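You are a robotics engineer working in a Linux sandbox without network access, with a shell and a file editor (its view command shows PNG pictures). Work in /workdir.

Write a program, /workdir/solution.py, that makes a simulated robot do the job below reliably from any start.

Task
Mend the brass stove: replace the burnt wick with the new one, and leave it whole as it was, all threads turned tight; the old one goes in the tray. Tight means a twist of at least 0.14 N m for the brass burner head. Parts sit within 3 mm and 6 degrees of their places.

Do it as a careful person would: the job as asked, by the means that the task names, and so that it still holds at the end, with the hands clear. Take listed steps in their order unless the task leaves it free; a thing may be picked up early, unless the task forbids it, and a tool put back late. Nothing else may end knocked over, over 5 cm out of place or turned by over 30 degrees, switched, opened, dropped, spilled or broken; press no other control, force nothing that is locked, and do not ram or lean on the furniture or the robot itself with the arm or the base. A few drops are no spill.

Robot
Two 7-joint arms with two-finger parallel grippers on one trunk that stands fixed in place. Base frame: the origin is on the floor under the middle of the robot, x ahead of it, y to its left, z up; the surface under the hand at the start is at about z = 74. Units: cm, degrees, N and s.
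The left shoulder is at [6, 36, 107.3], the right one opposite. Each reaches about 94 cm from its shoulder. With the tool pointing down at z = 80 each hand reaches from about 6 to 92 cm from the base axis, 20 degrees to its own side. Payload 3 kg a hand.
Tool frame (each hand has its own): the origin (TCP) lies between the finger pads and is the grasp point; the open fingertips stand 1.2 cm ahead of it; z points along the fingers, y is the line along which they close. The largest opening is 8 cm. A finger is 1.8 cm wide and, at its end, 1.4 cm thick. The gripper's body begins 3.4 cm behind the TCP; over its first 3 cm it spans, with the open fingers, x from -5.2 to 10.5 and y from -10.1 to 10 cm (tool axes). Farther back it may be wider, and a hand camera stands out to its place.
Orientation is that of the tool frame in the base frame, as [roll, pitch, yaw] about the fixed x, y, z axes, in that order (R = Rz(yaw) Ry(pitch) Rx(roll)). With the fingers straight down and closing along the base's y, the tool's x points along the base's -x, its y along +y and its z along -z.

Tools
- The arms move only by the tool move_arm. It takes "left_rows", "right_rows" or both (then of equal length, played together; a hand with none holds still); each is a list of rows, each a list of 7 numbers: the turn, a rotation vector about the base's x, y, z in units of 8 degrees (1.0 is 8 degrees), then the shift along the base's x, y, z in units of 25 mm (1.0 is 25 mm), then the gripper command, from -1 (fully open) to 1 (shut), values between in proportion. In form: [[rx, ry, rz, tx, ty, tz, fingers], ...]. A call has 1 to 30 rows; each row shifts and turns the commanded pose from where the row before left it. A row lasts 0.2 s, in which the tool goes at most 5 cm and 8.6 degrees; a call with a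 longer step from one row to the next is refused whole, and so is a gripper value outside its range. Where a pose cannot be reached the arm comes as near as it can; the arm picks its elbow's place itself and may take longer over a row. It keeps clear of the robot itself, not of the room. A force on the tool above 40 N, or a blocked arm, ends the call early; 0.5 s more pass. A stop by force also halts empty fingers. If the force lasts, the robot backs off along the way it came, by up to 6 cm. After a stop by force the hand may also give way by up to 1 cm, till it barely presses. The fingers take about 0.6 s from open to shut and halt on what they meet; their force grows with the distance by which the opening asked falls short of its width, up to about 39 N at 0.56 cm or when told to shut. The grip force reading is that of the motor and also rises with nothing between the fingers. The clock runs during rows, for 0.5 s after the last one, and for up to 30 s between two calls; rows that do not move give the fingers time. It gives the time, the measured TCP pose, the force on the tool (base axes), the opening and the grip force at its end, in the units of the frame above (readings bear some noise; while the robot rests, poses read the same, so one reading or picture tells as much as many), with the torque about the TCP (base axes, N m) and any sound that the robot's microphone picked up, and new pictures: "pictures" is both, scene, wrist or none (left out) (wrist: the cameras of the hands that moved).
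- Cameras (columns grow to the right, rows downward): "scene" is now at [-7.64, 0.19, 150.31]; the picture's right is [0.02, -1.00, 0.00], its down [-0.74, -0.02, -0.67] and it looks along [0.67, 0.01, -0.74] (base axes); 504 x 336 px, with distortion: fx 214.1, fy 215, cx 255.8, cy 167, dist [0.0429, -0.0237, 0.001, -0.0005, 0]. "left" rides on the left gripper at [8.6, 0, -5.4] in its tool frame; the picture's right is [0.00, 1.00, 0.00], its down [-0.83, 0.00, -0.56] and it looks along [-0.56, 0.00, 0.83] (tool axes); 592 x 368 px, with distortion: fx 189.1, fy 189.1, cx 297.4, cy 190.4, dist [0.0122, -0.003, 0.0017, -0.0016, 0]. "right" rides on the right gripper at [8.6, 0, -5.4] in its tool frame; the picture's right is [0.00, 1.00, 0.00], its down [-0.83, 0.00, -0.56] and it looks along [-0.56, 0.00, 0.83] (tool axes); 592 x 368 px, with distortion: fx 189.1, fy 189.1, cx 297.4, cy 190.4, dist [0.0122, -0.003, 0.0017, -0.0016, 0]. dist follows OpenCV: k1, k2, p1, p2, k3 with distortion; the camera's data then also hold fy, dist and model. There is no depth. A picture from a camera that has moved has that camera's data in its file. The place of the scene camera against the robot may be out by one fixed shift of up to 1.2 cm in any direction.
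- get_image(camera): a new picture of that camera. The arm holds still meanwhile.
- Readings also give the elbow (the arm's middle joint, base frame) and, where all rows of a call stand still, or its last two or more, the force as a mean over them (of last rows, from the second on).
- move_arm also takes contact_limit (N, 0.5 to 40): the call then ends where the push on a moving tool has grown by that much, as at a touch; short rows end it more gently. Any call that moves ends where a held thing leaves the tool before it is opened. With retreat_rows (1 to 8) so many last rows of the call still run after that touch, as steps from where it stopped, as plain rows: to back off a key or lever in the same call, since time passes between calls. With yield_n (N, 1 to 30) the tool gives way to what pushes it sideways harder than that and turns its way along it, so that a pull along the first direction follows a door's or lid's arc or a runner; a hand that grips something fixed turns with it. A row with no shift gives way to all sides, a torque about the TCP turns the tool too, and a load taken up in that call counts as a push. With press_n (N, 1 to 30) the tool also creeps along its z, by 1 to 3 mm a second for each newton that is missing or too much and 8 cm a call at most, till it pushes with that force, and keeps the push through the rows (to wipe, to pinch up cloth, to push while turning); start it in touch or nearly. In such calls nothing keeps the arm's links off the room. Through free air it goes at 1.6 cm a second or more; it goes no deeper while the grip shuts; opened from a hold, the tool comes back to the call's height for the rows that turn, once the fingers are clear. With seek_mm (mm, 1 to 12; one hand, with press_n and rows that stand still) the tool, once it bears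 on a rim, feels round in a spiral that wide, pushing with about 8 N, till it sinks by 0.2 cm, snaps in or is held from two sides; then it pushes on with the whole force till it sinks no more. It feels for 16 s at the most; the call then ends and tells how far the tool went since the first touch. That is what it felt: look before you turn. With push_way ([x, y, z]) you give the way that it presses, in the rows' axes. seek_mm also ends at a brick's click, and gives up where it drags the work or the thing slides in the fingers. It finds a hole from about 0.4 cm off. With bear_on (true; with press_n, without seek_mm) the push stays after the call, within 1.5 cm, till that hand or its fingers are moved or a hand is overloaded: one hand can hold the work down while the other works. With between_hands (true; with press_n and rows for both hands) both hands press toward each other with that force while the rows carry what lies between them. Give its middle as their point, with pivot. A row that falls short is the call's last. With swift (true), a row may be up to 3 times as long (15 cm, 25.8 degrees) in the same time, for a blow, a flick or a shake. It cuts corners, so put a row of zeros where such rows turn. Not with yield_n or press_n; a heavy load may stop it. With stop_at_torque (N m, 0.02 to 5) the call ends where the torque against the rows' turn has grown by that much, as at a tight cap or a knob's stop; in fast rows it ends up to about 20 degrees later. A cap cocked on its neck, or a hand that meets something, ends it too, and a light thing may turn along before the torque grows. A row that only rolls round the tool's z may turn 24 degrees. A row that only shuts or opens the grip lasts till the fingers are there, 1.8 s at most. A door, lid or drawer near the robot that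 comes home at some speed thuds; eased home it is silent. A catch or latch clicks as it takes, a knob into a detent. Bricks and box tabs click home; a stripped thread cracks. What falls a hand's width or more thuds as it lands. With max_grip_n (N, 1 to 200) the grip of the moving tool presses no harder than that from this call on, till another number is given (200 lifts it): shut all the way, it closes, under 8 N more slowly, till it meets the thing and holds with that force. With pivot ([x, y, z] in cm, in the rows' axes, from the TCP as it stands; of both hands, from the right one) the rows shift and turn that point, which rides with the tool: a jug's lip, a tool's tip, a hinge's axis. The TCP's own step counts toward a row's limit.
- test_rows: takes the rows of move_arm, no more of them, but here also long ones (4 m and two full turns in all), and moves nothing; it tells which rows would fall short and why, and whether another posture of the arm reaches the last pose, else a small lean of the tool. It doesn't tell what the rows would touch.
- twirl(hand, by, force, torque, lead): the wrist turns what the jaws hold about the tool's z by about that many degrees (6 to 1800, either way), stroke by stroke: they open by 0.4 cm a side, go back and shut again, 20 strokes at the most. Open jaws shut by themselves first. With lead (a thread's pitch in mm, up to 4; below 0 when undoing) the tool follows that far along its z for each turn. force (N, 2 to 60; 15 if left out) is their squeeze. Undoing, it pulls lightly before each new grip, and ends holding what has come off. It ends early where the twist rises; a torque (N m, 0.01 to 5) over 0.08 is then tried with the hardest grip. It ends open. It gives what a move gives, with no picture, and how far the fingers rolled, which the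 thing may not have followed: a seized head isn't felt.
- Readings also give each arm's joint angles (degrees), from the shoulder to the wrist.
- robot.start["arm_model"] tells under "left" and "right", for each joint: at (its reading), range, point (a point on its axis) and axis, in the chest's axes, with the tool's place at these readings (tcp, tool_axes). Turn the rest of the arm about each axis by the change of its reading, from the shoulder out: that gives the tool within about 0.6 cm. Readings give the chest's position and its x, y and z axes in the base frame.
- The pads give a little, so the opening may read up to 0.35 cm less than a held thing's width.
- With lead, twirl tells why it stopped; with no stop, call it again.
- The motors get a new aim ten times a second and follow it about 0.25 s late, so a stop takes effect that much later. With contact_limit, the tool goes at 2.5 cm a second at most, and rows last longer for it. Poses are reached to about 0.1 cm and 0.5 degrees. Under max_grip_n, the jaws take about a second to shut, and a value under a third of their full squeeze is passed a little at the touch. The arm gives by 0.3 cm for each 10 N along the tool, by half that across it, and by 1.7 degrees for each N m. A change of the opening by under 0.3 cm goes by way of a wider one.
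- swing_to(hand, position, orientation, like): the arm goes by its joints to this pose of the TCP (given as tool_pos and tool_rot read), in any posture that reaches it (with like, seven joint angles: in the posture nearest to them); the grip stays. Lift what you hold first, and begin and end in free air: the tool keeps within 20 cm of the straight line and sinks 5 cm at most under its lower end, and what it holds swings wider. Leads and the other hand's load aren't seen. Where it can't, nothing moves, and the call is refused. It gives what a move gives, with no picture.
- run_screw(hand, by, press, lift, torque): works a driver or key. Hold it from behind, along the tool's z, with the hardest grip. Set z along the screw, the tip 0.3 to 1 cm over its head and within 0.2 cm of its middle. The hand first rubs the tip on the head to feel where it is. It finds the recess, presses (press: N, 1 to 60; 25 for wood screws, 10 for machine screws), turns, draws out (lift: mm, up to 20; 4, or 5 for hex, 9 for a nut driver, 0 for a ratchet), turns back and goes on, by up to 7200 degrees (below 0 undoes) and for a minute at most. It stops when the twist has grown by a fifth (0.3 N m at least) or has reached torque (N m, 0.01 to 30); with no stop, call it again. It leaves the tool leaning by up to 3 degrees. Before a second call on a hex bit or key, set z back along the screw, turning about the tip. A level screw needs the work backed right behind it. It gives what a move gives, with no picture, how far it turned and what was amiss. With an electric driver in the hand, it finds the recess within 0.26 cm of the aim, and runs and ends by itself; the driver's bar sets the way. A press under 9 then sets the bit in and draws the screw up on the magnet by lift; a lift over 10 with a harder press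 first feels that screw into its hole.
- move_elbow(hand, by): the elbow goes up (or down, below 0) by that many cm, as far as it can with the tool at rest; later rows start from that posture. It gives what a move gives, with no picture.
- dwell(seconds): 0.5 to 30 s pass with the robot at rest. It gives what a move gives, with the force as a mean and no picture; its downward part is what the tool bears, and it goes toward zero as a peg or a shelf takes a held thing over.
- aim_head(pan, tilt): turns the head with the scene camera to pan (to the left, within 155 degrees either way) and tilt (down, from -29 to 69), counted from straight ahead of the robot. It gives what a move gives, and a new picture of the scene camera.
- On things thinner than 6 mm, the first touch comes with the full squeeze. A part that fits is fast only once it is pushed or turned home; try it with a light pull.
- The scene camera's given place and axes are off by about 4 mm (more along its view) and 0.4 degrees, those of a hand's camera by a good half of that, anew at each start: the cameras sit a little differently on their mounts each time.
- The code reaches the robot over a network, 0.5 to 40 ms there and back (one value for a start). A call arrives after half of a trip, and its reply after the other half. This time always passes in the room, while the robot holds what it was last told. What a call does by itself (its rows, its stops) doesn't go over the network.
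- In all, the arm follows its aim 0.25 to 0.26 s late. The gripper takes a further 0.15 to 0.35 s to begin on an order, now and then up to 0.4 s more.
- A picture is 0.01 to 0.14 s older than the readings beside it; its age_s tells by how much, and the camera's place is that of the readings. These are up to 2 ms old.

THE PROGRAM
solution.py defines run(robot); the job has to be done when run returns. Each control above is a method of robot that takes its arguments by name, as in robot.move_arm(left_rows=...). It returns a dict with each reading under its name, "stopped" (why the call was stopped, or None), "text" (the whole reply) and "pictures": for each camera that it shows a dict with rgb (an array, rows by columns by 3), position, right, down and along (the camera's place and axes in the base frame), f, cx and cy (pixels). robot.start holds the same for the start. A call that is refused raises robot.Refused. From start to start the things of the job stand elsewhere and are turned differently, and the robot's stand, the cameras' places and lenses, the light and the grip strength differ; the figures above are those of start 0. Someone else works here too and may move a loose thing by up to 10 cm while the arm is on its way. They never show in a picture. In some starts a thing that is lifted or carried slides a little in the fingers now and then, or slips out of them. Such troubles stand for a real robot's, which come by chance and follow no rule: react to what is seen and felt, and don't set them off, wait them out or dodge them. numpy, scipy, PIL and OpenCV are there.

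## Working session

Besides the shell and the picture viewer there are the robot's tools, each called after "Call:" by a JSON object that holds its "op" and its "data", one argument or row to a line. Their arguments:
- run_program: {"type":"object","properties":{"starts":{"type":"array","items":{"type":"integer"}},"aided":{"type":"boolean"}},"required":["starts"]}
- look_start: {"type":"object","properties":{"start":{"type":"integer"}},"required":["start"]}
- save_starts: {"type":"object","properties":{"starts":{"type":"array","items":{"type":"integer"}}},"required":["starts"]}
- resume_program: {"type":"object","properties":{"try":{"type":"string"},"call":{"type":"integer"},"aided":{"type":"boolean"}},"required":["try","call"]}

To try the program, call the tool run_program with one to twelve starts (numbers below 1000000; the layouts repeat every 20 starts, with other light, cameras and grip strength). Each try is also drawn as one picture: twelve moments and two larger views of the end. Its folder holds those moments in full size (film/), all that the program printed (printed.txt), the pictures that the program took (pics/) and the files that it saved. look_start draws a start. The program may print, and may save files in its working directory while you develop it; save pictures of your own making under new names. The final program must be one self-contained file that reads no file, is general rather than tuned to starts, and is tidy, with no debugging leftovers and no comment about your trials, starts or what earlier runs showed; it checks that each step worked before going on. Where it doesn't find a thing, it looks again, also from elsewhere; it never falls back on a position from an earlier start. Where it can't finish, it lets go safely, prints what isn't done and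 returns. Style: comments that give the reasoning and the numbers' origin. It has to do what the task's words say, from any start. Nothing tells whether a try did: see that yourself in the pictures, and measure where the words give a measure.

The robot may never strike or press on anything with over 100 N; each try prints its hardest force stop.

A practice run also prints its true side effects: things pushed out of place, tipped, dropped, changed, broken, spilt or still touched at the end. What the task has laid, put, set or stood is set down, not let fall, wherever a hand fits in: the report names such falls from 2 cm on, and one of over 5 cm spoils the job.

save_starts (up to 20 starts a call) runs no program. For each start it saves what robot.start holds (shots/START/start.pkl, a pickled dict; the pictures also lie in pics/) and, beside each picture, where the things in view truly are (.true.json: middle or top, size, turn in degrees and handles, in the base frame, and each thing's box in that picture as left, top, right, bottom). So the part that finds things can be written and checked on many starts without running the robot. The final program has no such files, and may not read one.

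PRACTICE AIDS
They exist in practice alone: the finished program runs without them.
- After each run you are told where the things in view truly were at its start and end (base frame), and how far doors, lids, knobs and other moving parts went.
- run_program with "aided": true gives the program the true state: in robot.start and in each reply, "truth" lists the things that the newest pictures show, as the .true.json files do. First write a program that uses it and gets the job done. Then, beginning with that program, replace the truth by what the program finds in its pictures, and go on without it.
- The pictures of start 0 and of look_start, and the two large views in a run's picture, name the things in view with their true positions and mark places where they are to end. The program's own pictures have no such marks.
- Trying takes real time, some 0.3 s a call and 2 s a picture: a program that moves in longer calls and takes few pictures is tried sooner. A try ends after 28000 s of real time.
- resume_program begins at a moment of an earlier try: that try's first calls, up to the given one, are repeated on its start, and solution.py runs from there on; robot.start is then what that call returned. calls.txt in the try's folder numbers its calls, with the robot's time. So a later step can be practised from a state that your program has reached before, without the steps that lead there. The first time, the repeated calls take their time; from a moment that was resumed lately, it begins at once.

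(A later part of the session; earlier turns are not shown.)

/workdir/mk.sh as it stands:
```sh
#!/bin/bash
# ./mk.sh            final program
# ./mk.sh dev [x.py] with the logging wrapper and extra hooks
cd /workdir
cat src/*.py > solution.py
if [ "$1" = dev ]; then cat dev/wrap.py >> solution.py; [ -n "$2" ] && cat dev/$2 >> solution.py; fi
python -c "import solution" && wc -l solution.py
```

```bash
cd /workdir; cat src/g_job.py; cat dev/x5.py; cat dev/wrap.py
```

```text
# ---------------------------------------------------------------- the job

TOUCH = dict(pace=0.16, contact_limit=3)  # six times the force's noise; short rows keep the overrun near 1 mm
STROKE = (-72, 183)  # the wrist's yaws for turning the head: 30 rows of 8.5 degrees
TURNS = 3.6  # the thread takes about three
TWIST = 0.22  # the 0.14 asked for, plus three times the torque's noise
TRIES = 12  # of any one step
# The parts have 1 to 2 mm of play, so after a miss the aim is varied in steps of that size.
NUDGES = [np.zeros(6)] + [np.r_[size * level(way), np.zeros(3)] for size in (0.13, 0.26) for way in (0, 180, 90, 270)]


class Job(Watch):
    def __init__(self, robot):
        super().__init__(robot)
        self.robot, self.checked = robot, False

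    def next_step(self):
        """What is to be done now, judged by what is known of the bench; None when all is done."""
        bench = self.bench
        if self.hand.load:  # left over from a step that went wrong
            return (self.hand.let_go,) if self.hand.load.seated else (self.park, self.hand.load)
        if bench.tank.lost:
            return (self.find_stove,)
        if bench.tray.lost:
            return (self.survey,) if bench.tray.pose is None else (self.find_tray,)
        for part in bench.parts:
            if part.lost:
                return self.search, part
        if not bench.off_stove(bench.burnt):
            for part in (bench.rest, bench.outer, bench.inner, bench.head):
                if bench.in_the_way(part):
                    return self.take_off, part
        if not bench.in_tray(bench.burnt):
            return self.discard, bench.burnt
        for part in (bench.fresh, bench.head, bench.inner, bench.outer, bench.rest):
            if not part.seated:
                return self.put_on, part
            if part is bench.head and not bench.tight:
                return self.tighten, part
        return None if self.checked else (self.check_tray,)

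    def work(self):
        tries = collections.Counter()
        while step := self.next_step():
            action, *parts = step
            title = " the ".join([action.__name__.replace("_", " "), *[part.name for part in parts]])
            tries[title] += 1
            if tries[title] > TRIES:
                raise Stuck(f"{TRIES} tries to {title} failed")
            try:
                self.unwind()
                action(*parts)
            except (Mishap, self.robot.Refused) as mishap:
                print(f"Trying to {title}: {mishap}")

    # ------------------------------------------------------------ picking up and setting down

    def grip(self, part, goal, width, gap):
        """Looks from just behind the grip, comes down to where the part is now and shuts the fingers."""
        bench, hand, before = self.bench, self.hand, part.pose
        view = self.travel(behind(goal, HOVER), gap=gap, look=True)
        threaded = part is bench.head and part.seated
        if part.seated:  # a stroke on the head may have dragged the tank round
            self.sight_stove([view], turns=(0, 7, -7, 15, -15, 30, -30) if threaded else (0,))
        self.sight(part, [view], RISING if threaded else LEVEL)
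        if part is bench.rest:
            goal = stance_of(part.pose @ inverse(before) @ pose_of(goal))
        else:
            goal = goal + [*(part.middle - carry(before, part.shape.middle)), 0, 0, 0]
        try:
            hand.sync()
            arrived = hand.move([behind(goal, HOVER - 1), goal], contact_limit=5)
            if (goal - hand.aim)[:3] @ hand.pose[:3, 2] > 0.4:
                raise Mishap("the fingers met something on their way down")
            if arrived and np.linalg.norm(goal[:3] - hand.pose[:3, 3]) > 0.17:  # the holds leave 0.2 to spare
                hand.trim()
                hand.move([goal])
            hand.close_on(part, width)
        except Mishap:
            part.lose()
            raise

    def take(self, part, hands=None, may_clear=True):
        """Picks the part up with the first of the hands that has a clear grip on it, square if it can be."""
        for hand, askew in itertools.product(hands or (self.right, self.left), (False, True)):
            if not any(hand.may_reach(goal) for _, goal, _ in self.bench.grips(part, askew)):
                continue
            self.use(hand)
            if way := self.bench.choose_grip(hand, part, askew):
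                part.failed_grips.append(way[0])  # until it has worked
                self.grip(part, *way)
                part.failed_grips.pop()
                part.seated = False
                hand.move([above(hand.aim, 2.4)], pace=0.6)
                return
        if may_clear and (other := self.bench.neighbour(part)):
            self.take(other, may_clear=False)
            self.park(other)
            raise Mishap(f"the {other.name} had to be moved first")
        part.dead_ends.append(part.middle)
        part.lose()
        raise Mishap(f"there is no way to grip the {part.name} as it lies")

    def set_down(self, spot, yaw, via=(), check=None):
        bench, hand, part = self.bench, self.hand, self.hand.load
        view = self.travel(*via, above(bench.resting(hand, spot, yaw), 2.5), look=True)
        if check:
            check(view)
        self.sight_load(view)
        goal = bench.resting(hand, spot, yaw)
        spare = Body(gripper(round(hand.opening, 1), True), pose_of(goal)).foot - spot[2]  # under the fingertips
        hand.sync()
        hand.move([above(goal, 1)], pace=0.4, contact_limit=3)
        hand.move([above(goal, -min(0.5, spare - 0.15))], **TOUCH)
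        if hand.aim[2] > goal[2] + 0.9 and not hand.askew:
            bench.snags = np.r_[bench.snags, spot[None]]
            raise Mishap("something is in the way where it was to go")
        hand.let_go()
        if hand.askew or min(abs(rest - tilt_of(part.pose)) for rest in part.rests) > 6:
            part.lose()  # it has rocked over, and is to be measured anew
        part.pose = bench.settled(part, part.pose)
        hand.move([behind(hand.aim, HOVER)], pace=1.5, look=True)
        if not part.lost:
            self.sight(part, [hand.view()])

    def park(self, part):
        """Sets the held part on the mat on this hand's side of the board, the tall pot rest farther off."""
        bench, hand = self.bench, self.hand
        near = bench.axis - [0, hand.mirror * (52 if part is bench.rest else 24), 0]
        near[0] = max(near[0], 58)  # closer in, the wrist cannot lean for a new grip
        leaving = part is bench.rest and not bench.off_stove(part)
        self.set_down(*bench.choose_spot(hand, near), via=[bench.doorway(hand.aim)] * int(leaving))

    def take_off(self, part):
        if part is self.bench.head and part.seated:
            self.unscrew(part)
        else:
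            self.take(part)
        self.park(part)

    # ------------------------------------------------------------ the tray

    def tray_yaw(self, hand):
        """A yaw in reach at which the fingers open along the tray's longer side, or None."""
        tray = self.bench.tray
        yaws = heading(tray.pose[:3, 0]) + np.array([0, 180])
        return next((yaw for yaw in yaws if hand.may_reach(stance(tray.middle + 0.5 * Z, yaw))), None)

    def sight_tray(self, view):
        tray = self.bench.tray
        floor = carry(tray.pose, grid(0.5, 3.5, 4.5) + TRAY_FLOOR * Z)
        hits, seen = votes([view], floor, tray.colours, [self.bench.burnt])
        if hits.sum() < 0.8 * seen.sum():
            tray.lost = True
            raise Mishap("the tray is not where it was")

    def discard(self, wick):
        """Lays the wick in the tray, or beside it if this hand does not reach in or would have to lean."""
        bench = self.bench
        self.take(wick, sorted((self.right, self.left), key=lambda hand: self.tray_yaw(hand) is None))
        spot, yaw = carry(bench.tray.pose, TRAY_FLOOR * Z), self.tray_yaw(self.hand)
        if yaw is None or abs(landing(wick, self.hand.grasp)[1]) > 15:
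            self.set_down(*bench.choose_spot(self.hand, spot))
        else:
            self.set_down(spot, yaw, check=self.sight_tray)

    def check_tray(self):
        bench = self.bench
        self.use(self.right)
        views = [self.view_of(bench.burnt.middle, yaw, 0, 22) for yaw in (0, 60)]
        self.sight_tray(views[-1])
        self.sight(bench.burnt, views)
        self.checked = bench.in_tray(bench.burnt)

    # ------------------------------------------------------------ putting parts on

    def put_on(self, part):
        bench = self.bench
        if part is bench.rest:  # its legs must meet the sockets, and the tank may have been dragged round
            self.use(self.right)
            self.sight_stove(self.orbit(ORBIT[3:6]), turns=range(0, 360, 6))
        self.take(part)
        hand = self.hand
        tank_yaw = heading(bench.tank.pose[:3, 0])
        spin = (wrap(tank_yaw, 120) if part is bench.rest else STROKE[1] if part is bench.head else 0) - tank_yaw

        def goal():
            return hand.bringing(bench.tank.pose @ frame(turn=spin * Z))

        if not bench.can_seat(hand, goal()):  # set down, it will lie better for the next grip
            return self.park(part)
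        entering = part is bench.rest and bench.off_stove(part)
        view = self.travel(*[bench.doorway(goal())] * int(entering), above(goal(), part.entry + 1.2), look=True)
        for nudge in NUDGES:
            self.sight_load(view)
            self.sight_stove([view])
            if not bench.can_seat(hand, goal()):
                raise Mishap("it has shifted too far in the fingers")
            if self.insert(part, goal() + nudge):
                break
            hand.move([above(goal(), part.entry + 1.2)], pace=1, look=True)
            view = hand.view()
        else:
            if part in (bench.inner, bench.outer):  # the only other way for a cap to stand
                hand.grasp = inverse(hand.pose) @ turned_over(part)
            raise Mishap("it does not go into its place")
        part.seated = True
        if part is bench.head:
            return self.tighten(part)
        hand.let_go()
        hand.move([above(hand.aim, HOVER)], pace=1.5, look=True)
        views = [hand.view(), self.view_of(bench.axis + part.hold, 90, 0, 17)]
        self.sight_stove(views)
        self.sight(part, views, FREE)
        if not bench.in_place(part):
            part.lose()
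            raise Mishap("it is not seen to sit in its place")

    def insert(self, part, goal):
        """Lowers the part until it bears; True if it went home."""
        hand = self.hand
        for height in (0.9, 0.6, 0.3):
            hand.trim()
            hand.move([above(goal, part.entry + height)], pace=0.5)
        hand.trim()
        # A touch may be a mere rub. The hand gives way to it, so on a chamfer the next is nearer the middle.
        start = goal
        for _ in range(5):
            hand.move([above(start, goal[2] - 0.4 - start[2])], **TOUCH)
            start = hand.aim
            # The nearest false seats are 0.4 too high for a cap, and 0.15 for the head on the stem's tip.
            if hand.pose[2, 3] - goal[2] < (THREAD + 0.1 if part is self.bench.head else 0.25):
                return True
        return False

    # ------------------------------------------------------------ the thread

    def grip_head(self, yaw):
        """Takes hold of the head on the stove; returns how high it stands on its thread."""
        head = self.bench.head
        self.use(self.right)
        self.grip(head, stance(carry(head.pose, head.hold), yaw), head.width, head.gap)
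        return head.middle[2] - carry(self.bench.tank.pose, head.shape.middle)[2]

    def turn_head(self, by, **limits):
        """Turns the held head about its own axis; False if the twist stopped it."""
        hand = self.hand
        hand.sync()
        angles = np.linspace(0, by, int(abs(by) / 8.51) + 2)[1:]
        return hand.move([stance_of(about(hand.load.middle, angle * Z) @ hand.pose) for angle in angles],
                         spin=8.55, **limits)

    def unscrew(self, head):
        """Undoes the head and lifts it. The hand presses down, so the board's friction holds the tank."""
        bench = self.bench
        turned = stroke = extra = 0
        for _ in range(14):
            before = bench.tank.pose
            self.grip_head(STROKE[0])
            dragged = turn_of(bench.tank.pose @ inverse(before))[2]
            turned += stroke - dragged
            if turned > 360 * TURNS and self.lifts_off(head):
                return
            extra = min(10, extra + 5 * (dragged > 10))
            # A short, hard-pressed stroke breaks it loose; after that it runs freely.
            stroke, press = (STROKE[1] - STROKE[0], 8 + extra) if turned > 15 else (30, 20 + extra)
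            bench.tight = False
            self.hand.move([self.hand.aim] * 3, press_n=press)
            self.turn_head(stroke, press_n=press)
            self.hand.let_go()
        raise Mishap("the head does not come off")

    def lifts_off(self, head):
        """Raises the head a little, and sets it back if the tank is seen to come along."""
        bench, hand, start = self.bench, self.hand, self.hand.aim
        hand.move([above(start, 0.8)], pace=0.25, look=True)
        tank = Body(TANK, bench.tank.pose)
        sweep(tank, [hand.view()], grid(0.1, z=1), bench.around(bench.axis, bench.tank))
        head.seated = tank.pose[2, 3] > bench.axis[2] + 0.3
        if head.seated:
            hand.move([start], pace=0.25)
        return not head.seated

    def tighten(self, head):
        """Runs the head down until the twist rises, then pulls it tight if it is seen to be home."""
        for _ in range(10):
            if not self.hand.load:
                self.grip_head(STROKE[1])
            snug = not self.turn_head(STROKE[0] - self.hand.aim[3], press_n=10, stop_at_torque=0.1)
            self.hand.let_go()
            if snug:
                self.bench.tight = self.grip_head(90) < THREAD / 2 and self.pull_tight()
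                self.hand.let_go()
                if self.bench.tight:
                    return
        self.unscrew(head)
        raise Mishap("the head's thread did not take")

    def pull_tight(self):
        """The twist grows by about 0.01 a degree, so steps of 2.5 degrees cannot overshoot far."""
        hand = self.hand
        for step in range(24):
            press = 20 if step < 14 else 28  # more, should the tank be slipping
            self.turn_head(-2.5 if step else 0, press_n=press)
            twists = []
            for _ in range(3):
                twists.append(hand.reading("torque")[2])
                if np.mean(twists) < TWIST:
                    break
                hand.move()
            else:
                return True
        return False

    # ------------------------------------------------------------ the end

    def lower_and_let_go(self):
        hand = self.hand
        if hand.load and not hand.load.seated:
            hand.move([above(hand.aim, self.bench.mat - hand.load.foot)], **TOUCH)
        if hand.load:
            hand.let_go()

    def withdraw(self):
        """Leaves nothing in the fingers and the hands clear, whatever may still go wrong."""
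        load = self.hand.load
        steps_ = [lambda: self.park(load)] if load and not load.seated else []
        for step in (*steps_, self.lower_and_let_go, lambda: self.travel(self.hand.home)):
            try:
                step()
            except (Mishap, Stuck, self.robot.Refused) as mishap:
                print(f"Withdrawing: {mishap}")

    def undone(self):
        bench = self.bench
        if bench.tray.pose is None:
            return ["nothing was begun"]
        missing = [f"the {part.name} is not on the stove" for part in bench.parts
                   if part is not bench.burnt and not part.seated]
        binned = not bench.burnt.lost and bench.in_tray(bench.burnt)
        return missing + ["the head is not tight"] * (not bench.tight) + ["the burnt wick is not in the tray"] * (not binned)


def run(robot):
    job = Job(robot)
    try:
        job.work()
        print("The wick is replaced, the stove is whole and tight, and the old wick is in the tray.")
    except Stuck as reason:
        print(f"Stopped, as {reason}. Not done: {'; '.join(job.undone()) or 'the last check'}.")
    finally:
        job.withdraw()

# ---- practice only: lets go of loads at random to exercise the recovery
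import random
INJ=dict(at=None,left=2,rng=None)
def arm_drop(hand):
    if INJ['rng'] is None: INJ['rng']=random.Random(repr(DEV.start['left_wrist_force'])+repr(DEV.start['right_wrist_force']))
    g=INJ['rng']; INJ['at']=None
    if INJ['left'] and g.random()<0.3: INJ['at']=g.uniform(1.5,10) if g.random()<0.5 else g.uniform(10,50); INJ['hand']=hand
_close=Hand.close_on
def close_on(s,part,width):
    _close(s,part,width)
    if not (part.name=='burner head' and part.seated): arm_drop(s)
Hand.close_on=close_on
_let=Hand.let_go
def let_go(s): INJ['at']=None; _let(s)
Hand.let_go=let_go
_lifts=Job.lifts_off
def lifts_off(s,h):
    r=_lifts(s,h)
    if r: arm_drop(s.hand)
    return r
Job.lifts_off=lifts_off
def dev_move(s,**kw):
    call=Dev.__getattr__(s,'move_arm')
    h=INJ.get('hand'); key=h and h.side+'_rows'
    if INJ['at'] is None or not h.load or key not in kw or 'contact_limit' in kw or 'press_n' in kw: return call(**kw)
    rows=kw[key]; gone=np.cumsum([2.5*np.linalg.norm(r[3:6]) for r in rows])
    if gone[-1]<INJ['at']: INJ['at']-=gone[-1]; return call(**kw)
    i=int(np.searchsorted(gone,INJ['at'])); INJ['at']=None; INJ['left']-=1
    g=float(np.clip(1-(h.opening+0.6)/4,-1,1))
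    new=rows[:i]+[r[:6]+[g] for r in rows[i:i+3]]; new=new[:28]+[[0]*6+[g]]*2
    call(**{key:new,'pictures':'none'}); r=dict(call(**{key:[[0]*6+[g]]*3,'pictures':'none'}))
    say('INJECTED DROP',h.load.name,r[h.side+'_tool_pos']); print('(injected: %s)'%h.load.name)
    r['stopped']='the held thing left the tool'; return r
Dev.move_arm=dev_move


# ================================================================ DEV WRAPPER
import pickle, sys, time, traceback
np.set_printoptions(precision=2, suppress=True, linewidth=200)
NAMES={'pot rest':'rest','outer cap':'outer','inner cap':'inner','burner head':'burner','burnt wick':'burnt','new wick':'new wick'}
class Dev:
    def __init__(s,robot):
        s.robot=robot; s.Refused=robot.Refused; s.log=[]; s.start=robot.start; s.truth={}; s.keep('start',{},robot.start); s.time=0; s.n=0
    def keep(s,name,kw,r):
        r=dict(r); P={}
        for c,p in (r.get('pictures') or {}).items():
            p=dict(p); p['png']=cv2.imencode('.png',p.pop('rgb'))[1]; P[c]=p
        r['pictures']=P; s.log.append((name,kw,r))
        if P: s.truth={t['name']:t for t in r.get('truth') or [] if 'centre' in t}
    def __getattr__(s,name):
        def call(**kw):
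            try: r=getattr(s.robot,name)(**kw)
            except s.robot.Refused as e:
                s.log.append((name,kw,str(e))); raise
            s.keep(name,kw,r); s.time=r.get('time',s.time); s.n+=1
            if 'heard' in r['text']: say('heard',[l for l in r['text'].split('\n') if 'heard' in l])
            return r
        return call
    def true(s,key): return next((t for n,t in s.truth.items() if key in n),None)
DEV=None; LINES=[]
def say(*a):
    LINES.append('#%d t%.0f '%(DEV.n,DEV.time)+' '.join(str(x) for x in a))
    if DEV.loud: print(LINES[-1],flush=True)
def err(part):
    t=DEV.true(NAMES[part.name])
    if t is None or part.pose is None: return ''
    return 'ERR %s tilt %.1f/%s'%(part.middle-t['centre'],tilt_of(part.pose),t.get('tilt'))
SC=[]
_best_fit=best_fit
def best_fit(*a,**k):
    s=_best_fit(*a,**k); SC.append(round(float(s),2)); return s
CASES=[]
_vinit=View.__init__
def vinit(s,p,h): _vinit(s,p,h); s.index=len(DEV.log)-1; s.side=h.side
View.__init__=vinit
def code(x):
    if isinstance(x,View): return ('view',x.index,x.side)
    if isinstance(x,Part): return ('part',x.name)
    if isinstance(x,list) and x and isinstance(x[0],View): return ('views',[code(v) for v in x])
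    return ('raw',x)
def snapshot(j,name,a,k):
    b=j.bench
    return dict(name=name,n=DEV.n,args=[code(x) for x in a],kw=k,side=j.hand.side,mat=b.mat,tight=b.tight,truth=DEV.truth,
        bodies=[(x.pose,x.lost,getattr(x,'seated',None)) for x in (b.tank,b.board,b.tray,*b.parts)],
        hands={h.side:dict(mount=h.mount,mat_tint=h.mat_tint,grasp=h.grasp,load=h.load and h.load.name) for h in (j.left,j.right)})
def hook(cls,name,after):
    f=getattr(cls,name)
    @functools.wraps(f)
    def g(self,*a,**k):
        n=len(SC); t=time.process_time()
        if name in ('sight','sight_load','sight_stove','recognise','recognise_rest','sight_tray'): CASES.append(snapshot(self,name,a,k))
        try: r=f(self,*a,**k)
        except Exception as e:
            say(name,[x.name for x in a if isinstance(x,Part)],'RAISED',type(e).__name__,e,SC[n:][-3:]); raise
        say(name,after(self,r,*a,**k),SC[n:][-3:],'%.1fs'%(time.process_time()-t)); return r
    setattr(cls,name,g)
def stove_text(s,*_,**__):
    b=s.bench; t=DEV.true('tank'); o='%s yaw %.1f'%(b.axis,heading(b.tank.pose[:3,0]))
    if t: a=t['yaw']+90; o+=' ERR %s %.1f'%((b.axis-np.array(t['centre'])-0.83*level(a))[:2],wrap(heading(b.tank.pose[:3,0])-a))
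    return o
def tool_text(s): h=s.hand; return 'at %s F%s T%s op %.2f'%(stance_of(h.pose),h.reading('wrist_force'),h.reading('torque'),h.opening)
hook(Watch,'sight_stove',stove_text)
hook(Watch,'calibrate',lambda s,*_: stove_text(s)+' mount %s %s'%(s.hand.mount[:3,3],turn_of(s.hand.mount)))
hook(Watch,'survey',lambda s,*_: 'tray %s %.0f board %s %.0f clutter %d'%(s.bench.tray.middle,heading(s.bench.tray.pose[:3,0]),s.bench.board.pose[:3,3],heading(s.bench.board.pose[:3,0]),len(s.bench.clutter)))
hook(Watch,'sight',lambda s,r,p,*_: '%s %s %s'%(p.name,p.middle,err(p)))
hook(Watch,'sight_load',lambda s,r,v: '%s in hand %s %s %s'%(s.hand.load.name,carry(s.hand.grasp,s.hand.load.hold),turn_of(s.hand.grasp@DOWN),err(s.hand.load)))
hook(Watch,'recognise',lambda s,r,p,v,pl: '%s near %s %s %s'%(p.name,pl,bool(r),(p.middle,round(tilt_of(p.pose)),err(p)) if r else ''))
hook(Watch,'recognise_rest',lambda s,r,p,v,pl: '%s near %s %s %s'%(p.name,pl,bool(r),(p.middle,err(p)) if r else ''))
hook(Job,'grip',lambda s,r,p,*_: p.name+' '+tool_text(s))
hook(Job,'insert',lambda s,r,p,g: '%s %s miss %s'%(p.name,r,stance_of(s.hand.pose)-g)+' F%s'%s.hand.reading('wrist_force'))
hook(Job,'turn_head',lambda s,r,by,**k: '%.0f %s '%(by,r)+tool_text(s))
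hook(Job,'grip_head',lambda s,r,y: 'rise %.2f'%r)
hook(Job,'lifts_off',lambda s,r,h: str(r)+' '+tool_text(s))
hook(Job,'sight_tray',lambda s,r,v: '')
for _n in ('take_off','discard','put_on','search'): hook(Job,_n,lambda s,r,p: '======== '+p.name)
_run=run
def run(robot,loud=False):
    global DEV
    DEV=Dev(robot); DEV.loud=loud
    try: _run(DEV)
    except Exception:
        print(traceback.format_exc()[-1500:])
    finally:
        if not loud:
            pickle.dump(DEV.log,open('log.pkl','wb')); pickle.dump(CASES,open('cases.pkl','wb')); open('trace.txt','w').write('\n'.join(LINES)+'\n')
        print('time',DEV.time,'calls',DEV.n)
```

```bash
cd /workdir; ./mk.sh dev x5.py
```

```text
1888 solution.py
```

Call:
{"op": "run_program", "data": {
  "starts": [41,42,43,44,46,47,48,59],
  "aided": true
}}

```text
start 41: the program ran to its end; ended at 710 s after 323 calls; force stops 0; side effects: none; picture: runs/027_start41/film.png
truly, at the start (base frame, cm): new wick middle [49.0, -32.3, 75.3], turned -60.0 degrees; drilled outer cap middle [55.5, -12.0, 87.9], turned -90.0 degrees; three legged pot rest middle [55.6, -12.0, 84.6], turned -90.0 degrees; brass burner head middle [55.5, -12.0, 86.2], turned -90.0 degrees; burnt wick middle [55.5, -12.0, 82.6], turned -90.0 degrees; scrap tray top [50.2, 16.7, 74.4], turned -110.0 degrees; tray middle [50.2, 16.7, 75.3], turned -110.0 degrees; red lead middle [73.4, 11.0, 74.3]; brass stove tank middle [54.7, -12.0, 80.1], turned -90.0 degrees; grey lead middle [73.4, 25.0, 74.2]; brass stove project board middle [54.5, -14.0, 75.0], turned -90.0 degrees; red plug middle [85.2, 14.0, 74.6], turned -90.0 degrees; red plug middle [85.2, 8.0, 74.6], turned -90.0 degrees; grey plug middle [85.1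, 22.0, 74.5], turned -90.0 degrees; yellow lead middle [73.3, 39.0, 74.3]
truly, at the end (base frame, cm): new wick middle [55.7, -11.1, 82.6], turned 30.0 degrees; drilled outer cap middle [55.7, -11.2, 87.9], turned -90.0 degrees; three legged pot rest middle [55.9, -11.2, 84.6], turned -81.0 degrees; brass burner head middle [55.8, -11.2, 86.2], turned -13.0 degrees; burnt wick middle [50.4, 16.5, 75.0], turned -105.0 degrees; scrap tray top [50.2, 16.7, 74.4], turned -110.0 degrees
(injected: burner head)
Trying to put on the burner head: it slipped out of the fingers
(injected: inner cap)
Trying to put on the inner cap: it slipped out of the fingers
The wick is replaced, the stove is whole and tight, and the old wick is in the tray.
time 710.3 calls 323

start 42: the program ran to its end; ended at 832 s after 370 calls; force stops 0; side effects: none; picture: runs/027_start42/film.png
truly, at the start (base frame, cm): new wick middle [62.3, -18.6, 75.8], turned -56.0 degrees; drilled outer cap middle [65.5, -2.0, 87.9], turned -90.0 degrees; three legged pot rest middle [65.6, -2.0, 84.6], turned -90.0 degrees; brass burner head middle [65.5, -2.0, 86.2], turned -90.0 degrees; burnt wick middle [65.5, -2.0, 82.6], turned -90.0 degrees; scrap tray top [64.7, 21.0, 74.4], turned -100.0 degrees; brass stove tank middle [64.7, -2.0, 80.1], turned -90.0 degrees; brass stove project board middle [64.5, -4.0, 75.0], turned -90.0 degrees; tray middle [64.7, 21.0, 75.3], turned -100.0 degrees
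truly, at the end (base frame, cm): new wick middle [66.4, -1.6, 82.6], turned -55.0 degrees; drilled outer cap middle [66.4, -1.6, 87.9], turned -180.0 degrees; three legged pot rest middle [66.5, -1.6, 84.6], turned -86.0 degrees; brass burner head middle [66.4, -1.6, 86.2], turned -15.0 degrees; burnt wick middle [64.5, 20.9, 75.0], turned 164.0 degrees; scrap tray top [64.7, 21.0, 74.4], turned -100.0 degrees
(injected: burnt wick)
Trying to discard the burnt wick: it slipped out of the fingers
Trying to put on the inner cap: the inner cap is not where it was
(injected: outer cap)
Trying to put on the outer cap: it slipped out of the fingers
The wick is replaced, the stove is whole and tight, and the old wick is in the tray.
time 832.2 calls 370

start 43: the program ran to its end; ended at 944 s after 418 calls; force stops 0; side effects: none; picture: runs/027_start43/film.png
truly, at the start (base frame, cm): new wick middle [66.4, -18.1, 75.8], turned -152.0 degrees; drilled outer cap middle [65.5, -7.0, 87.9], turned -90.0 degrees; three legged pot rest middle [65.6, -7.0, 84.6], turned -90.0 degrees; brass burner head middle [65.5, -7.0, 86.2], turned -90.0 degrees; burnt wick middle [65.5, -7.0, 82.6], turned -90.0 degrees; scrap tray top [64.1, 20.1, 74.4], turned -107.0 degrees; brass stove tank middle [64.7, -7.0, 80.1], turned -90.0 degrees; brass stove project board middle [64.5, -9.0, 75.0], turned -90.0 degrees; tray middle [64.1, 20.1, 75.3], turned -107.0 degrees
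truly, at the end (base frame, cm): new wick middle [66.0, -6.1, 82.6], turned 134.0 degrees; drilled outer cap middle [66.0, -6.0, 87.9], turned 168.0 degrees; three legged pot rest middle [66.1, -6.0, 84.6], turned -80.0 degrees; brass burner head middle [66.0, -6.1, 86.2], turned -121.0 degrees; burnt wick middle [64.2, 19.8, 75.0], turned -96.0 degrees; scrap tray top [64.1, 20.1, 74.4], turned -107.0 degrees
(injected: outer cap)
Trying to take off the outer cap: it slipped out of the fingers
Trying to put on the outer cap: it slipped out of the fingers
(injected: pot rest)
Trying to put on the pot rest: it slipped out of the fingers
The wick is replaced, the stove is whole and tight, and the old wick is in the tray.
time 944.3 calls 418

start 44: the program ran to its end; ended at 748 s after 348 calls; force stops 0; side effects: none; picture: runs/027_start44/film.png
truly, at the start (base frame, cm): new wick middle [47.0, -32.4, 75.2], turned 13.0 degrees; drilled outer cap middle [55.5, -12.0, 87.9], turned -90.0 degrees; three legged pot rest middle [55.6, -12.0, 84.6], turned -90.0 degrees; brass burner head middle [55.5, -12.0, 86.2], turned -90.0 degrees; burnt wick middle [55.5, -12.0, 82.6], turned -90.0 degrees; scrap tray top [51.3, 14.4, 74.4], turned -66.0 degrees; tray middle [51.3, 14.4, 75.3], turned -66.0 degrees; red lead middle [73.4, 11.0, 74.3]; brass stove tank middle [54.7, -12.0, 80.1], turned -90.0 degrees; grey lead middle [73.4, 25.0, 74.2]; red plug middle [85.2, 8.0, 74.6], turned -90.0 degrees; brass stove leaflet middle [86.3, -40.6, 87.3], turned -99.0 degrees; red plug middle [85.2, 14.0, 74.6], turned -90.0 degrees; brass stove project board middle [54.5, -14.0, 75.0], turned -90.0 degrees; grey plug middle [85.1, 22.0,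 74.5], turned -90.0 degrees
truly, at the end (base frame, cm): new wick middle [56.5, -11.8, 82.6], turned 105.0 degrees; drilled outer cap middle [56.5, -11.8, 87.9], turned -90.0 degrees; three legged pot rest middle [56.6, -11.7, 84.6], turned -86.0 degrees; brass burner head middle [56.4, -11.7, 86.2], turned -13.0 degrees; burnt wick middle [51.6, 14.3, 75.0], turned -5.0 degrees; scrap tray top [51.3, 14.4, 74.4], turned -66.0 degrees
(injected: burnt wick)
Trying to discard the burnt wick: it slipped out of the fingers
(injected: burner head)
Trying to put on the burner head: it slipped out of the fingers
Trying to put on the outer cap: it is not seen to sit in its place
The wick is replaced, the stove is whole and tight, and the old wick is in the tray.
time 748.1 calls 348

start 46: the program ran to its end; ended at 803 s after 388 calls; force stops 0; side effects: none; picture: runs/027_start46/film.png
truly, at the start (base frame, cm): new wick middle [51.2, -14.9, 75.8], turned -80.0 degrees; drilled outer cap middle [60.5, -2.0, 87.9], turned -90.0 degrees; three legged pot rest middle [60.6, -2.0, 84.6], turned -90.0 degrees; brass burner head middle [60.5, -2.0, 86.2], turned -90.0 degrees; burnt wick middle [60.5, -2.0, 82.6], turned -90.0 degrees; scrap tray top [58.5, 22.1, 74.4], turned -75.0 degrees; brass stove tank middle [59.7, -2.0, 80.1], turned -90.0 degrees; tray middle [58.5, 22.1, 75.3], turned -75.0 degrees; brass stove project board middle [59.5, -4.0, 75.0], turned -90.0 degrees; brass stove leaflet middle [89.7, -13.2, 87.3], turned -90.0 degrees; grey lead middle [78.4, 35.0, 74.2]; red lead middle [78.4, 21.0, 74.3]; yellow lead middle [78.3, 49.0, 74.3]; grey plug middle [90.1, 32.0, 74.5], turned -90.0 degrees; red plug middle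 [90.2, 24.0, 74.6], turned -90.0 degrees
truly, at the end (base frame, cm): new wick middle [61.1, -1.7, 82.6], turned -145.0 degrees; drilled outer cap middle [61.1, -1.7, 87.9], turned -78.0 degrees; three legged pot rest middle [61.2, -1.7, 84.6], turned -87.0 degrees; brass burner head middle [61.1, -1.7, 86.2], turned -165.0 degrees; burnt wick middle [58.6, 22.1, 75.0], turned -73.0 degrees; scrap tray top [58.5, 22.2, 74.4], turned -75.0 degrees
(injected: burner head)
Trying to take off the burner head: it slipped out of the fingers
(injected: new wick)
Trying to put on the new wick: it slipped out of the fingers
The wick is replaced, the stove is whole and tight, and the old wick is in the tray.
time 803.2 calls 388

start 47: the program ran to its end; ended at 901 s after 403 calls; force stops 0; side effects: none; picture: runs/027_start47/film.png
truly, at the start (base frame, cm): new wick middle [43.7, -23.6, 74.6], turned 24.0 degrees; drilled outer cap middle [50.5, 3.0, 87.9], turned -90.0 degrees; three legged pot rest middle [50.6, 3.0, 84.6], turned -90.0 degrees; brass burner head middle [50.5, 3.0, 86.2], turned -90.0 degrees; burnt wick middle [50.5, 3.0, 82.6], turned -90.0 degrees; scrap tray top [44.5, 27.0, 74.4], turned -91.0 degrees; tray middle [44.5, 27.0, 75.3], turned -91.0 degrees; brass stove tank middle [49.7, 3.0, 80.1], turned -90.0 degrees; red lead middle [68.4, 26.0, 74.3]; brass stove project board middle [49.5, 1.0, 75.0], turned -90.0 degrees; grey lead middle [68.4, 40.0, 74.2]; brass stove leaflet middle [82.7, -24.1, 87.3], turned -103.0 degrees
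truly, at the end (base frame, cm): new wick middle [51.0, 3.9, 82.6], turned 29.0 degrees; drilled outer cap middle [51.0, 3.7, 87.9], turned -135.0 degrees; three legged pot rest middle [51.0, 3.8, 84.6], turned 155.0 degrees; brass burner head middle [51.0, 3.8, 86.2], turned -14.0 degrees; burnt wick middle [44.9, 26.9, 75.0], turned -89.0 degrees; scrap tray top [44.5, 27.0, 74.4], turned -91.0 degrees; tray middle [44.5, 27.0, 75.3], turned -91.0 degrees
(injected: pot rest)
Trying to take off the pot rest: it slipped out of the fingers
(injected: outer cap)
Trying to take off the outer cap: it slipped out of the fingers
Trying to put on the new wick: the new wick is not where it was
The wick is replaced, the stove is whole and tight, and the old wick is in the tray.
time 900.8 calls 403

start 48: the program ran to its end; ended at 885 s after 409 calls; force stops 0; side effects: none; picture: runs/027_start48/film.png
truly, at the start (base frame, cm): new wick middle [46.3, -27.0, 74.6], turned -125.0 degrees; drilled outer cap middle [60.5, -12.0, 87.9], turned -90.0 degrees; three legged pot rest middle [60.6, -12.0, 84.6], turned -90.0 degrees; brass burner head middle [60.5, -12.0, 86.2], turned -90.0 degrees; burnt wick middle [60.5, -12.0, 82.6], turned -90.0 degrees; scrap tray top [58.4, 16.1, 74.4], turned -120.0 degrees; brass stove tank middle [59.7, -12.0, 80.1], turned -90.0 degrees; brass stove project board middle [59.5, -14.0, 75.0], turned -90.0 degrees; tray middle [58.4, 16.1, 75.3], turned -120.0 degrees
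truly, at the end (base frame, cm): new wick middle [61.2, -11.6, 82.6], turned -121.0 degrees; drilled outer cap middle [61.2, -11.7, 87.9], turned -173.0 degrees; three legged pot rest middle [61.3, -11.6, 84.6], turned -83.0 degrees; brass burner head middle [61.2, -11.6, 86.2], turned -176.0 degrees; burnt wick middle [58.4, 15.9, 75.0], turned -118.0 degrees; scrap tray top [58.4, 16.1, 74.4], turned -120.0 degrees
(injected: outer cap)
Trying to take off the outer cap: it slipped out of the fingers
(injected: inner cap)
Trying to take off the inner cap: it slipped out of the fingers
Trying to put on the inner cap: it is not seen to sit in its place
The wick is replaced, the stove is whole and tight, and the old wick is in the tray.
time 885.5 calls 409

start 59: the program ran to its end; ended at 833 s after 372 calls; force stops 0; side effects: none; picture: runs/027_start59/film.png
truly, at the start (base frame, cm): new wick middle [67.7, -14.0, 75.8], turned -11.0 degrees; drilled outer cap middle [65.5, -2.0, 87.9], turned -90.0 degrees; three legged pot rest middle [65.6, -2.0, 84.6], turned -90.0 degrees; brass burner head middle [65.5, -2.0, 86.2], turned -90.0 degrees; burnt wick middle [65.5, -2.0, 82.6], turned -90.0 degrees; scrap tray top [60.7, 24.2, 74.4], turned -83.0 degrees; tray middle [60.7, 24.2, 75.3], turned -83.0 degrees; brass stove tank middle [64.7, -2.0, 80.1], turned -90.0 degrees; brass stove project board middle [64.5, -4.0, 75.0], turned -90.0 degrees; red lead middle [83.4, 21.0, 74.3]
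truly, at the end (base frame, cm): new wick middle [65.8, -1.6, 82.6], turned -83.0 degrees; drilled outer cap middle [66.0, -1.5, 87.9], turned -91.0 degrees; three legged pot rest middle [65.9, -1.5, 84.6], turned -84.0 degrees; brass burner head middle [65.9, -1.5, 86.2], turned 28.0 degrees; burnt wick middle [60.6, 24.0, 75.0], turned -78.0 degrees; scrap tray top [60.7, 24.2, 74.4], turned -83.0 degrees
(injected: new wick)
Trying to put on the new wick: it slipped out of the fingers
Trying to put on the burner head: the burner head is not where it was
(injected: burner head)
Trying to put on the burner head: it slipped out of the fingers
The wick is replaced, the stove is whole and tight, and the old wick is in the tray.
time 833.4 calls 372
```

```bash
cd /workdir; for k in 44 48; do echo == $k; grep -n -B14 -A14 "not seen to sit" runs/027_start$k/trace.txt | cut -c1-220; done
```

```text
== 44
128-#285 t604 grip inner cap at [ 65.63 -38.21  75.88  -0.1   -0.2   -0.2 ] F[-0.2 -0.8 -0.4] T[ 0.   -0.04  0.02] op 2.19 [1.5] 0.3s
129-#288 t610 sight_load inner cap in hand [ 0.08 -0.   -0.01] [-0.   0.2  0. ] ERR [-0.06 -0.01 -0.02] tilt 0.2/0 [1.27, 1.37] 0.3s
130-#288 t610 sight_stove [ 56.45 -11.7   75.19] yaw 3.5 ERR [-0.07 -0.06] -0.5 [1.12] 0.4s
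131-#293 t616 insert inner cap True miss [-0.02  0.03  0.04 -0.28 -0.2   0.  ] F[-0.6  0.3  0.3] [] 0.0s
132-#297 t622 sight_stove [ 56.46 -11.69  75.19] yaw 3.7 ERR [-0.07 -0.05] -0.3 [1.1] 1.0s
133-#297 t622 sight inner cap [ 56.45 -11.68  87.42] ERR [ 0.05  0.02 -0.08] tilt 1.1/0 [1.29] 0.4s
134-#297 t622 put_on ======== inner cap [1.12, 1.1, 1.29] 3.7s
135-#299 t629 sight outer cap [ 57.62 -35.97  75.44] ERR [0.02 0.03 0.04] tilt 0.0/0 [1.48] 0.1s
136-#302 t634 grip outer cap at [ 57.69 -35.95  75.92  -0.1    0.2   -0.2 ] F[-0.5 -0.1  0.3] T[ 0.03 -0.01  0.01] op 3.68 [1.48] 0.2s
137-#305 t639 sight_load outer cap in hand [ 0.07 -0.   -0.02] [0.  0.2 0. ] ERR [ 0.06 -0.04 -0.07] tilt 0.2/0 [1.79, 1.83] 0.6s
138-#305 t639 sight_stove [ 56.47 -11.73  75.19] yaw 3.6 ERR [-0.06 -0.09] -0.4 [1.08] 0.4s
139-#310 t647 insert outer cap True miss [ 0.02 -0.05  0.02  0.02  0.2   0.  ] F[0.8 0.2 0.2] [] 0.0s
140-#314 t653 sight_stove [ 56.47 -11.7   75.19] yaw 3.7 ERR [-0.05 -0.06] -0.3 [1.12] 1.1s
141-#314 t653 sight outer cap [ 56.57 -11.71  87.72] ERR [ 0.17  0.09 -0.18] tilt 5.6/0 [1.73] 0.5s
142:#314 t653 put_on ['outer cap'] RAISED Mishap it is not seen to sit in its place [1.08, 1.12, 1.73]
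143-#320 t666 recognise outer cap near [ 56.47 -11.7   87.84] True (array([ 56.47, -11.76,  87.8 ]), 2, 'ERR [ 0.07  0.04 -0.1 ] tilt 2.4/0') [1.84, 0.0] 7.7s
144-#320 t666 search ======== outer cap [1.84, 0.0] 8.0s
145-#326 t683 sight_stove [ 56.5  -11.67  75.19] yaw 3.7 ERR [-0.02 -0.02] -0.3 [1.1] 16.9s
146-#328 t707 sight pot rest [ 57.49 -64.01  80.98] ERR [-0.01 -0.01 -0.02] tilt 0.0/0 [1.58] 0.3s
147-#331 t711 grip pot rest at [ 59.62 -64.1   87.27  -0.2   -0.2   -0.2 ] F[ 0.   0.5 -0.2] T[ 0.03 -0.04  0.02] op 0.49 [1.58] 0.4s
148-#334 t718 sight_load pot rest in hand [-0.04  0.01 -0.14] [-0.06  0.05  0.16] ERR [-0.09  0.06  0.02] tilt 0.2/0 [1.53, 1.53] 1.8s
149-#334 t718 sight_stove [ 56.46 -11.69  75.19] yaw 3.8 ERR [-0.07 -0.05] -0.2 [1.06] 0.4s
150-#339 t726 insert pot rest True miss [ 0.06 -0.    0.04 -0.18 -0.04 -0.05] F[-1.4 -0.4 -2.8] [] 0.0s
151-#343 t732 sight_stove [ 56.46 -11.65  75.19] yaw 3.9 ERR [-0.07 -0.01] -0.1 [1.07] 1.4s
152-#343 t732 sight pot rest [ 56.51 -11.66  84.57] ERR [-0.09  0.04 -0.03] tilt 0.1/0 [1.45] 2.4s
153-#343 t732 put_on ======== pot rest [1.06, 1.07, 1.45] 24.1s
154-#347 t742 sight_tray  [] 0.0s
155-#347 t742 sight burnt wick [51.63 14.34 74.99] ERR [ 0.03  0.04 -0.01] tilt 0.0/0 [1.5] 0.3s
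== 48
121-#304 t657 sight inner cap [ 68.41 -39.89  75.08] ERR [ 0.01 -0.09 -0.02] tilt 90.0/90 [0.87] 0.1s
122-#304 t657 put_on ======== inner cap [1.42, 1.48, 0.87] 1.8s
123-#306 t660 sight inner cap [ 68.57 -39.46  75.08] ERR [ 0.17  0.34 -0.02] tilt 90.0/90 [1.2] 0.1s
124-#310 t665 grip inner cap at [ 68.65 -39.49  75.86 -46.59   0.15  48.1 ] F[ 0.3 -1.   1.4] T[ 0.04  0.01 -0.04] op 2.11 [1.2] 0.2s
125-#313 t672 sight_load inner cap in hand [-0.88  0.01 -0.6 ] [0.  8.9 0. ] ERR [-0.03 -0.01 -0.04] tilt 16.8/16 [0.7, 1.11] 0.5s
126-#317 t679 sight inner cap [ 59.53 -38.81  75.05] ERR [ 0.03 -0.01 -0.05] tilt 0.0/0 [1.44] 0.1s
127-#317 t679 put_on ======== inner cap [0.7, 1.11, 1.44] 1.3s
128-#319 t682 sight inner cap [ 59.46 -38.83  75.05] ERR [-0.04 -0.03 -0.05] tilt 0.0/0 [1.32] 0.1s
129-#322 t687 grip inner cap at [ 59.36 -38.78  75.83  74.7    0.1    0.1 ] F[-0.3 -0.3 -0.1] T[0.03 0.   0.01] op 2.18 [1.32] 0.2s
130-#325 t693 sight_load inner cap in hand [ 0.02  0.   -0.04] [ 0.  -0.1  0. ] ERR [ 0.01  0.04 -0.  ] tilt 0.2/0 [1.4, 1.47] 0.3s
131-#325 t693 sight_stove [ 61.21 -11.6   75.17] yaw 6.2 ERR [-0.02  0.01] 0.2 [1.26] 0.3s
132-#334 t703 insert inner cap True miss [-0.03  0.04  0.04  0.08 -0.2   0.1 ] F[-0.5  0.9  0.3] [] 0.1s
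133-#338 t709 sight_stove [ 61.17 -11.59  75.17] yaw 6.4 ERR [-0.05  0.02] 0.4 [1.27] 1.1s
134-#338 t709 sight inner cap [ 61.18 -11.48  87.43] ERR [-0.02  0.12 -0.07] tilt 6.0/0 [1.44] 0.4s
135:#338 t709 put_on ['inner cap'] RAISED Mishap it is not seen to sit in its place [1.26, 1.27, 1.44]
136-#344 t722 recognise inner cap near [ 61.17 -11.59  87.45] True (array([ 61.19, -11.59,  87.43]), 1, 'ERR [-0.01  0.01 -0.07] tilt 0.9/0') [1.86, 0.0] 6.1s
137-#344 t722 search ======== inner cap [1.86, 0.0] 6.4s
138-#346 t735 sight outer cap [ 56.48 -30.57  77.03] ERR [-0.02  0.03  0.03] tilt 90.0/90 [1.7] 0.1s
139-#350 t741 grip outer cap at [ 56.51 -30.54  77.58  17.81   0.15  48.  ] F[-0.4 -0.5  0.1] T[0.   0.   0.01] op 3.61 [1.7] 0.5s
140-#353 t746 sight_load outer cap in hand [-0.72 -0.    0.02] [ 0. 42. -0.] ERR [-0.03 -0.02 -0.02] tilt 15.9/16 [1.89, 1.94] 0.6s
141-#357 t752 put_on ======== outer cap [1.7, 1.89, 1.94] 1.4s
142-#364 t764 recognise outer cap near [ 60.56 -36.1   75.39] True (array([ 60.63, -36.01,  75.42]), 0, 'ERR [ 0.03 -0.01  0.02] tilt 0.0/0') [1.98, 1.97] 7.8s
143-#364 t764 search ======== outer cap [1.98, 1.97] 8.1s
144-#366 t778 sight outer cap [ 60.69 -36.01  75.42] ERR [ 0.09 -0.01  0.02] tilt 0.0/0 [1.71] 0.1s
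145-#369 t784 grip outer cap at [ 60.79 -35.98  75.9   -0.1    0.3   -0.  ] F[ 0.1  0.6 -0.7] T[0.01 0.01 0.  ] op 3.65 [1.71] 0.2s
146-#372 t789 sight_load outer cap in hand [ 0.1  -0.   -0.02] [-0. -0.  0.] ERR [ 0.1  -0.02 -0.  ] tilt 0.3/0 [1.91, 1.94] 0.5s
147-#372 t789 sight_stove [ 61.18 -11.6   75.17] yaw 6.3 ERR [-0.05  0.02] 0.3 [1.28] 0.5s
148-#377 t796 insert outer cap True miss [ 0.02 -0.07  0.02  0.04  0.2  -0.  ] F[-0.5  0.4 -0.4] [] 0.0s
149-#381 t803 sight_stove [ 61.17 -11.61  75.17] yaw 6.4 ERR [-0.05  0.  ] 0.4 [1.28] 1.0s
```

```bash
cd /workdir; for k in 42 47 59; do echo == $k; grep -n -B3 -A10 "not where it was" runs/027_start$k/trace.txt | cut -c1-200 | head -30; done
```

```text
== 42
121-#260 t599 turn_head -2 True at [66.33 -1.55 86.34 75.7  -0.3  -0.3 ] F[-0.4 -0.4 19.7] T[-0.09  0.08  0.23] op 4.33 [] 0.0s
122-#263 t601 turn_head -2 True at [66.39 -1.52 86.35 73.5  -0.3  -0.4 ] F[-0.7  0.8 19.9] T[-0.06  0.03  0.45] op 4.33 [] 0.0s
123-#267 t605 put_on ======== burner head [1.41, 1.28, 1.32] 11.3s
124:#270 t610 sight ['inner cap'] RAISED Mishap the inner cap is not where it was [0.11]
125:#270 t610 grip ['inner cap'] RAISED Mishap the inner cap is not where it was [0.11]
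126:#270 t610 put_on ['inner cap'] RAISED Mishap the inner cap is not where it was [0.11]
127-#276 t620 recognise inner cap near [ 60.5  -28.52  74.92] False  [] 0.3s
128-#292 t651 recognise inner cap near [ 52.5  -24.5   75.09] True (array([ 52.6 , -24.35,  75.07]), 0, 'ERR [ 0.   -0.05 -0.03] tilt 0.0/0') [1.52, 1.52] 5.9s
129-#292 t651 search ======== inner cap [1.52, 1.52] 7.6s
130-#294 t662 sight inner cap [ 52.61 -24.33  75.07] ERR [ 0.01 -0.03 -0.03] tilt 0.0/0 [1.55] 0.1s
131-#297 t668 grip inner cap at [ 52.55 -24.27  75.79  14.8    0.1    0.1 ] F[0.4 0.8 0.1] T[ 0.    0.03 -0.01] op 2.17 [1.55] 0.2s
132-#300 t674 sight_load inner cap in hand [-0.05  0.   -0.1 ] [ 0.  -0.1 -0. ] ERR [-0.03 -0.02 -0.05] tilt 0.4/0 [1.38, 1.4] 0.5s
133-#300 t674 sight_stove [66.43 -1.57 75.19] yaw 3.7 ERR [ 0.   -0.03] -0.3 [1.23] 0.5s
134-#305 t680 insert inner cap True miss [-0.14  0.02  0.01 -0.05  0.3  -0.2 ] F[ 0.8 -0.3  0. ] [] 0.0s
135-#309 t686 sight_stove [66.4  -1.59 75.19] yaw 3.7 ERR [-0.03 -0.05] -0.3 [1.28] 0.6s
136-#309 t686 sight inner cap [66.28 -1.59 87.48] ERR [-0.02 -0.09 -0.02] tilt 0.8/0 [1.53] 0.3s
== 47
76-#190 t420 sight_load burnt wick in hand [ 0.04  0.   -0.02] [-0.   0.1  0. ] ERR [-0.04 -0.01 -0.04] tilt 0.4/0 [1.7, 1.7] 0.4s
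77-#194 t427 sight burnt wick [44.89 26.93 74.95] ERR [-0.01  0.03 -0.05] tilt 0.0/0 [1.5] 0.1s
78-#194 t427 discard ======== burnt wick [1.7, 1.7, 1.5] 1.9s
79:#196 t433 sight ['new wick'] RAISED Mishap the new wick is not where it was [0.07]
80:#196 t433 grip ['new wick'] RAISED Mishap the new wick is not where it was [0.07]
81:#196 t433 put_on ['new wick'] RAISED Mishap the new wick is not where it was [0.07]
82-#202 t443 recognise new wick near [ 42.67 -24.57  75.12] True (array([ 47.27, -27.53,  74.55]), 0, 'ERR [-0.03 -0.03 -0.05] tilt 0.0/0') [2.19, 2.2] 4.9s
83-#202 t443 search ======== new wick [2.19, 2.2] 5.2s
84-#204 t455 sight new wick [ 47.35 -27.52  74.55] ERR [ 0.05 -0.02 -0.05] tilt 0.0/0 [2.14] 0.1s
85-#207 t460 grip new wick at [ 47.26 -27.47  75.63  -0.2    0.1   -0.2 ] F[0.1 0.3 0.2] T[0.   0.03 0.04] op 3.73 [2.14] 0.3s
86-#210 t466 sight_load new wick in hand [-0.09 -0.   -0.02] [0.  0.2 0. ] ERR [ 0.03 -0.03 -0.1 ] tilt 0.4/0 [1.86, 1.98] 0.3s
87-#210 t466 sight_stove [51.01  3.38 75.15] yaw 2.7 ERR [-0.11  0.03] -0.3 [1.05] 0.3s
88-#215 t474 insert new wick True miss [-0.01  0.05 -0.01 -0.12 -0.   -0.4 ] F[1.3 0.6 0.5] [] 0.0s
89-#219 t480 sight_stove [51.01  3.45 75.15] yaw 2.9 ERR [-0.12  0.1 ] -0.1 [1.16] 0.7s
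90-#219 t480 sight new wick [50.98  3.45 82.54] ERR [-0.02  0.05 -0.06] tilt 1.1/0 [2.24] 0.3s
91-#219 t480 put_on ======== new wick [1.05, 1.16, 2.24] 2.7s
== 59
82-#200 t445 sight_stove [65.87 -1.65 75.19] yaw 3.8 ERR [-0.06 -0.01] -0.2 [1.23] 0.6s
83-#200 t445 sight new wick [65.83 -1.7  82.6 ] ERR [ 0.03 -0.    0.  ] tilt 0.5/0 [2.1] 0.3s
84-#200 t445 put_on ======== new wick [1.09, 1.23, 2.1] 3.0s
85:#202 t451 sight ['burner head'] RAISED Mishap the burner head is not where it was [0.08]
86:#202 t451 grip ['burner head'] RAISED Mishap the burner head is not where it was [0.08]
87:#202 t451 put_on ['burner head'] RAISED Mishap the burner head is not where it was [0.08]
88-#208 t461 recognise burner head near [ 76.54 -27.5   75.35] False  [] 0.3s
89-#224 t493 recognise burner head near [ 71.51 -33.51  75.09] True (array([ 71.3 , -33.5 ,  75.79]), 0, 'ERR [-0.   -0.   -0.01] tilt 0.0/0') [1.43, 1.42] 11.6s
90-#224 t493 search ======== burner head [1.43, 1.42] 13.5s
91-#226 t511 sight burner head [ 71.35 -33.52  75.79] ERR [ 0.05 -0.02 -0.01] tilt 0.0/0 [1.55] 0.2s
92-#229 t516 grip burner head at [ 71.26 -33.58  76.18  -0.2    0.    -0.2 ] F[-0.2 -0.2  0.3] T[ 0.04  0.   -0.06] op 4.29 [1.55] 0.4s
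93-#233 t523 INJECTED DROP burner head [67.67, -11.29, 85.89]
94-#233 t523 put_on ['burner head'] RAISED Mishap it slipped out of the fingers [1.55]
95-#240 t537 recognise burner head near [ 67.61 -11.21  76.55] True (array([ 67.86, -13.51,  76.99]), 0, 'ERR [-0.04 -0.01 -0.01] tilt 0.0/0') [1.41, 1.42] 12.6s
96-#240 t537 search ======== burner head [1.41, 1.42] 13.3s
97-#242 t554 sight burner head [ 67.94 -13.57  76.99] ERR [ 0.04 -0.07 -0.01] tilt 0.0/0 [1.38] 0.1s
```

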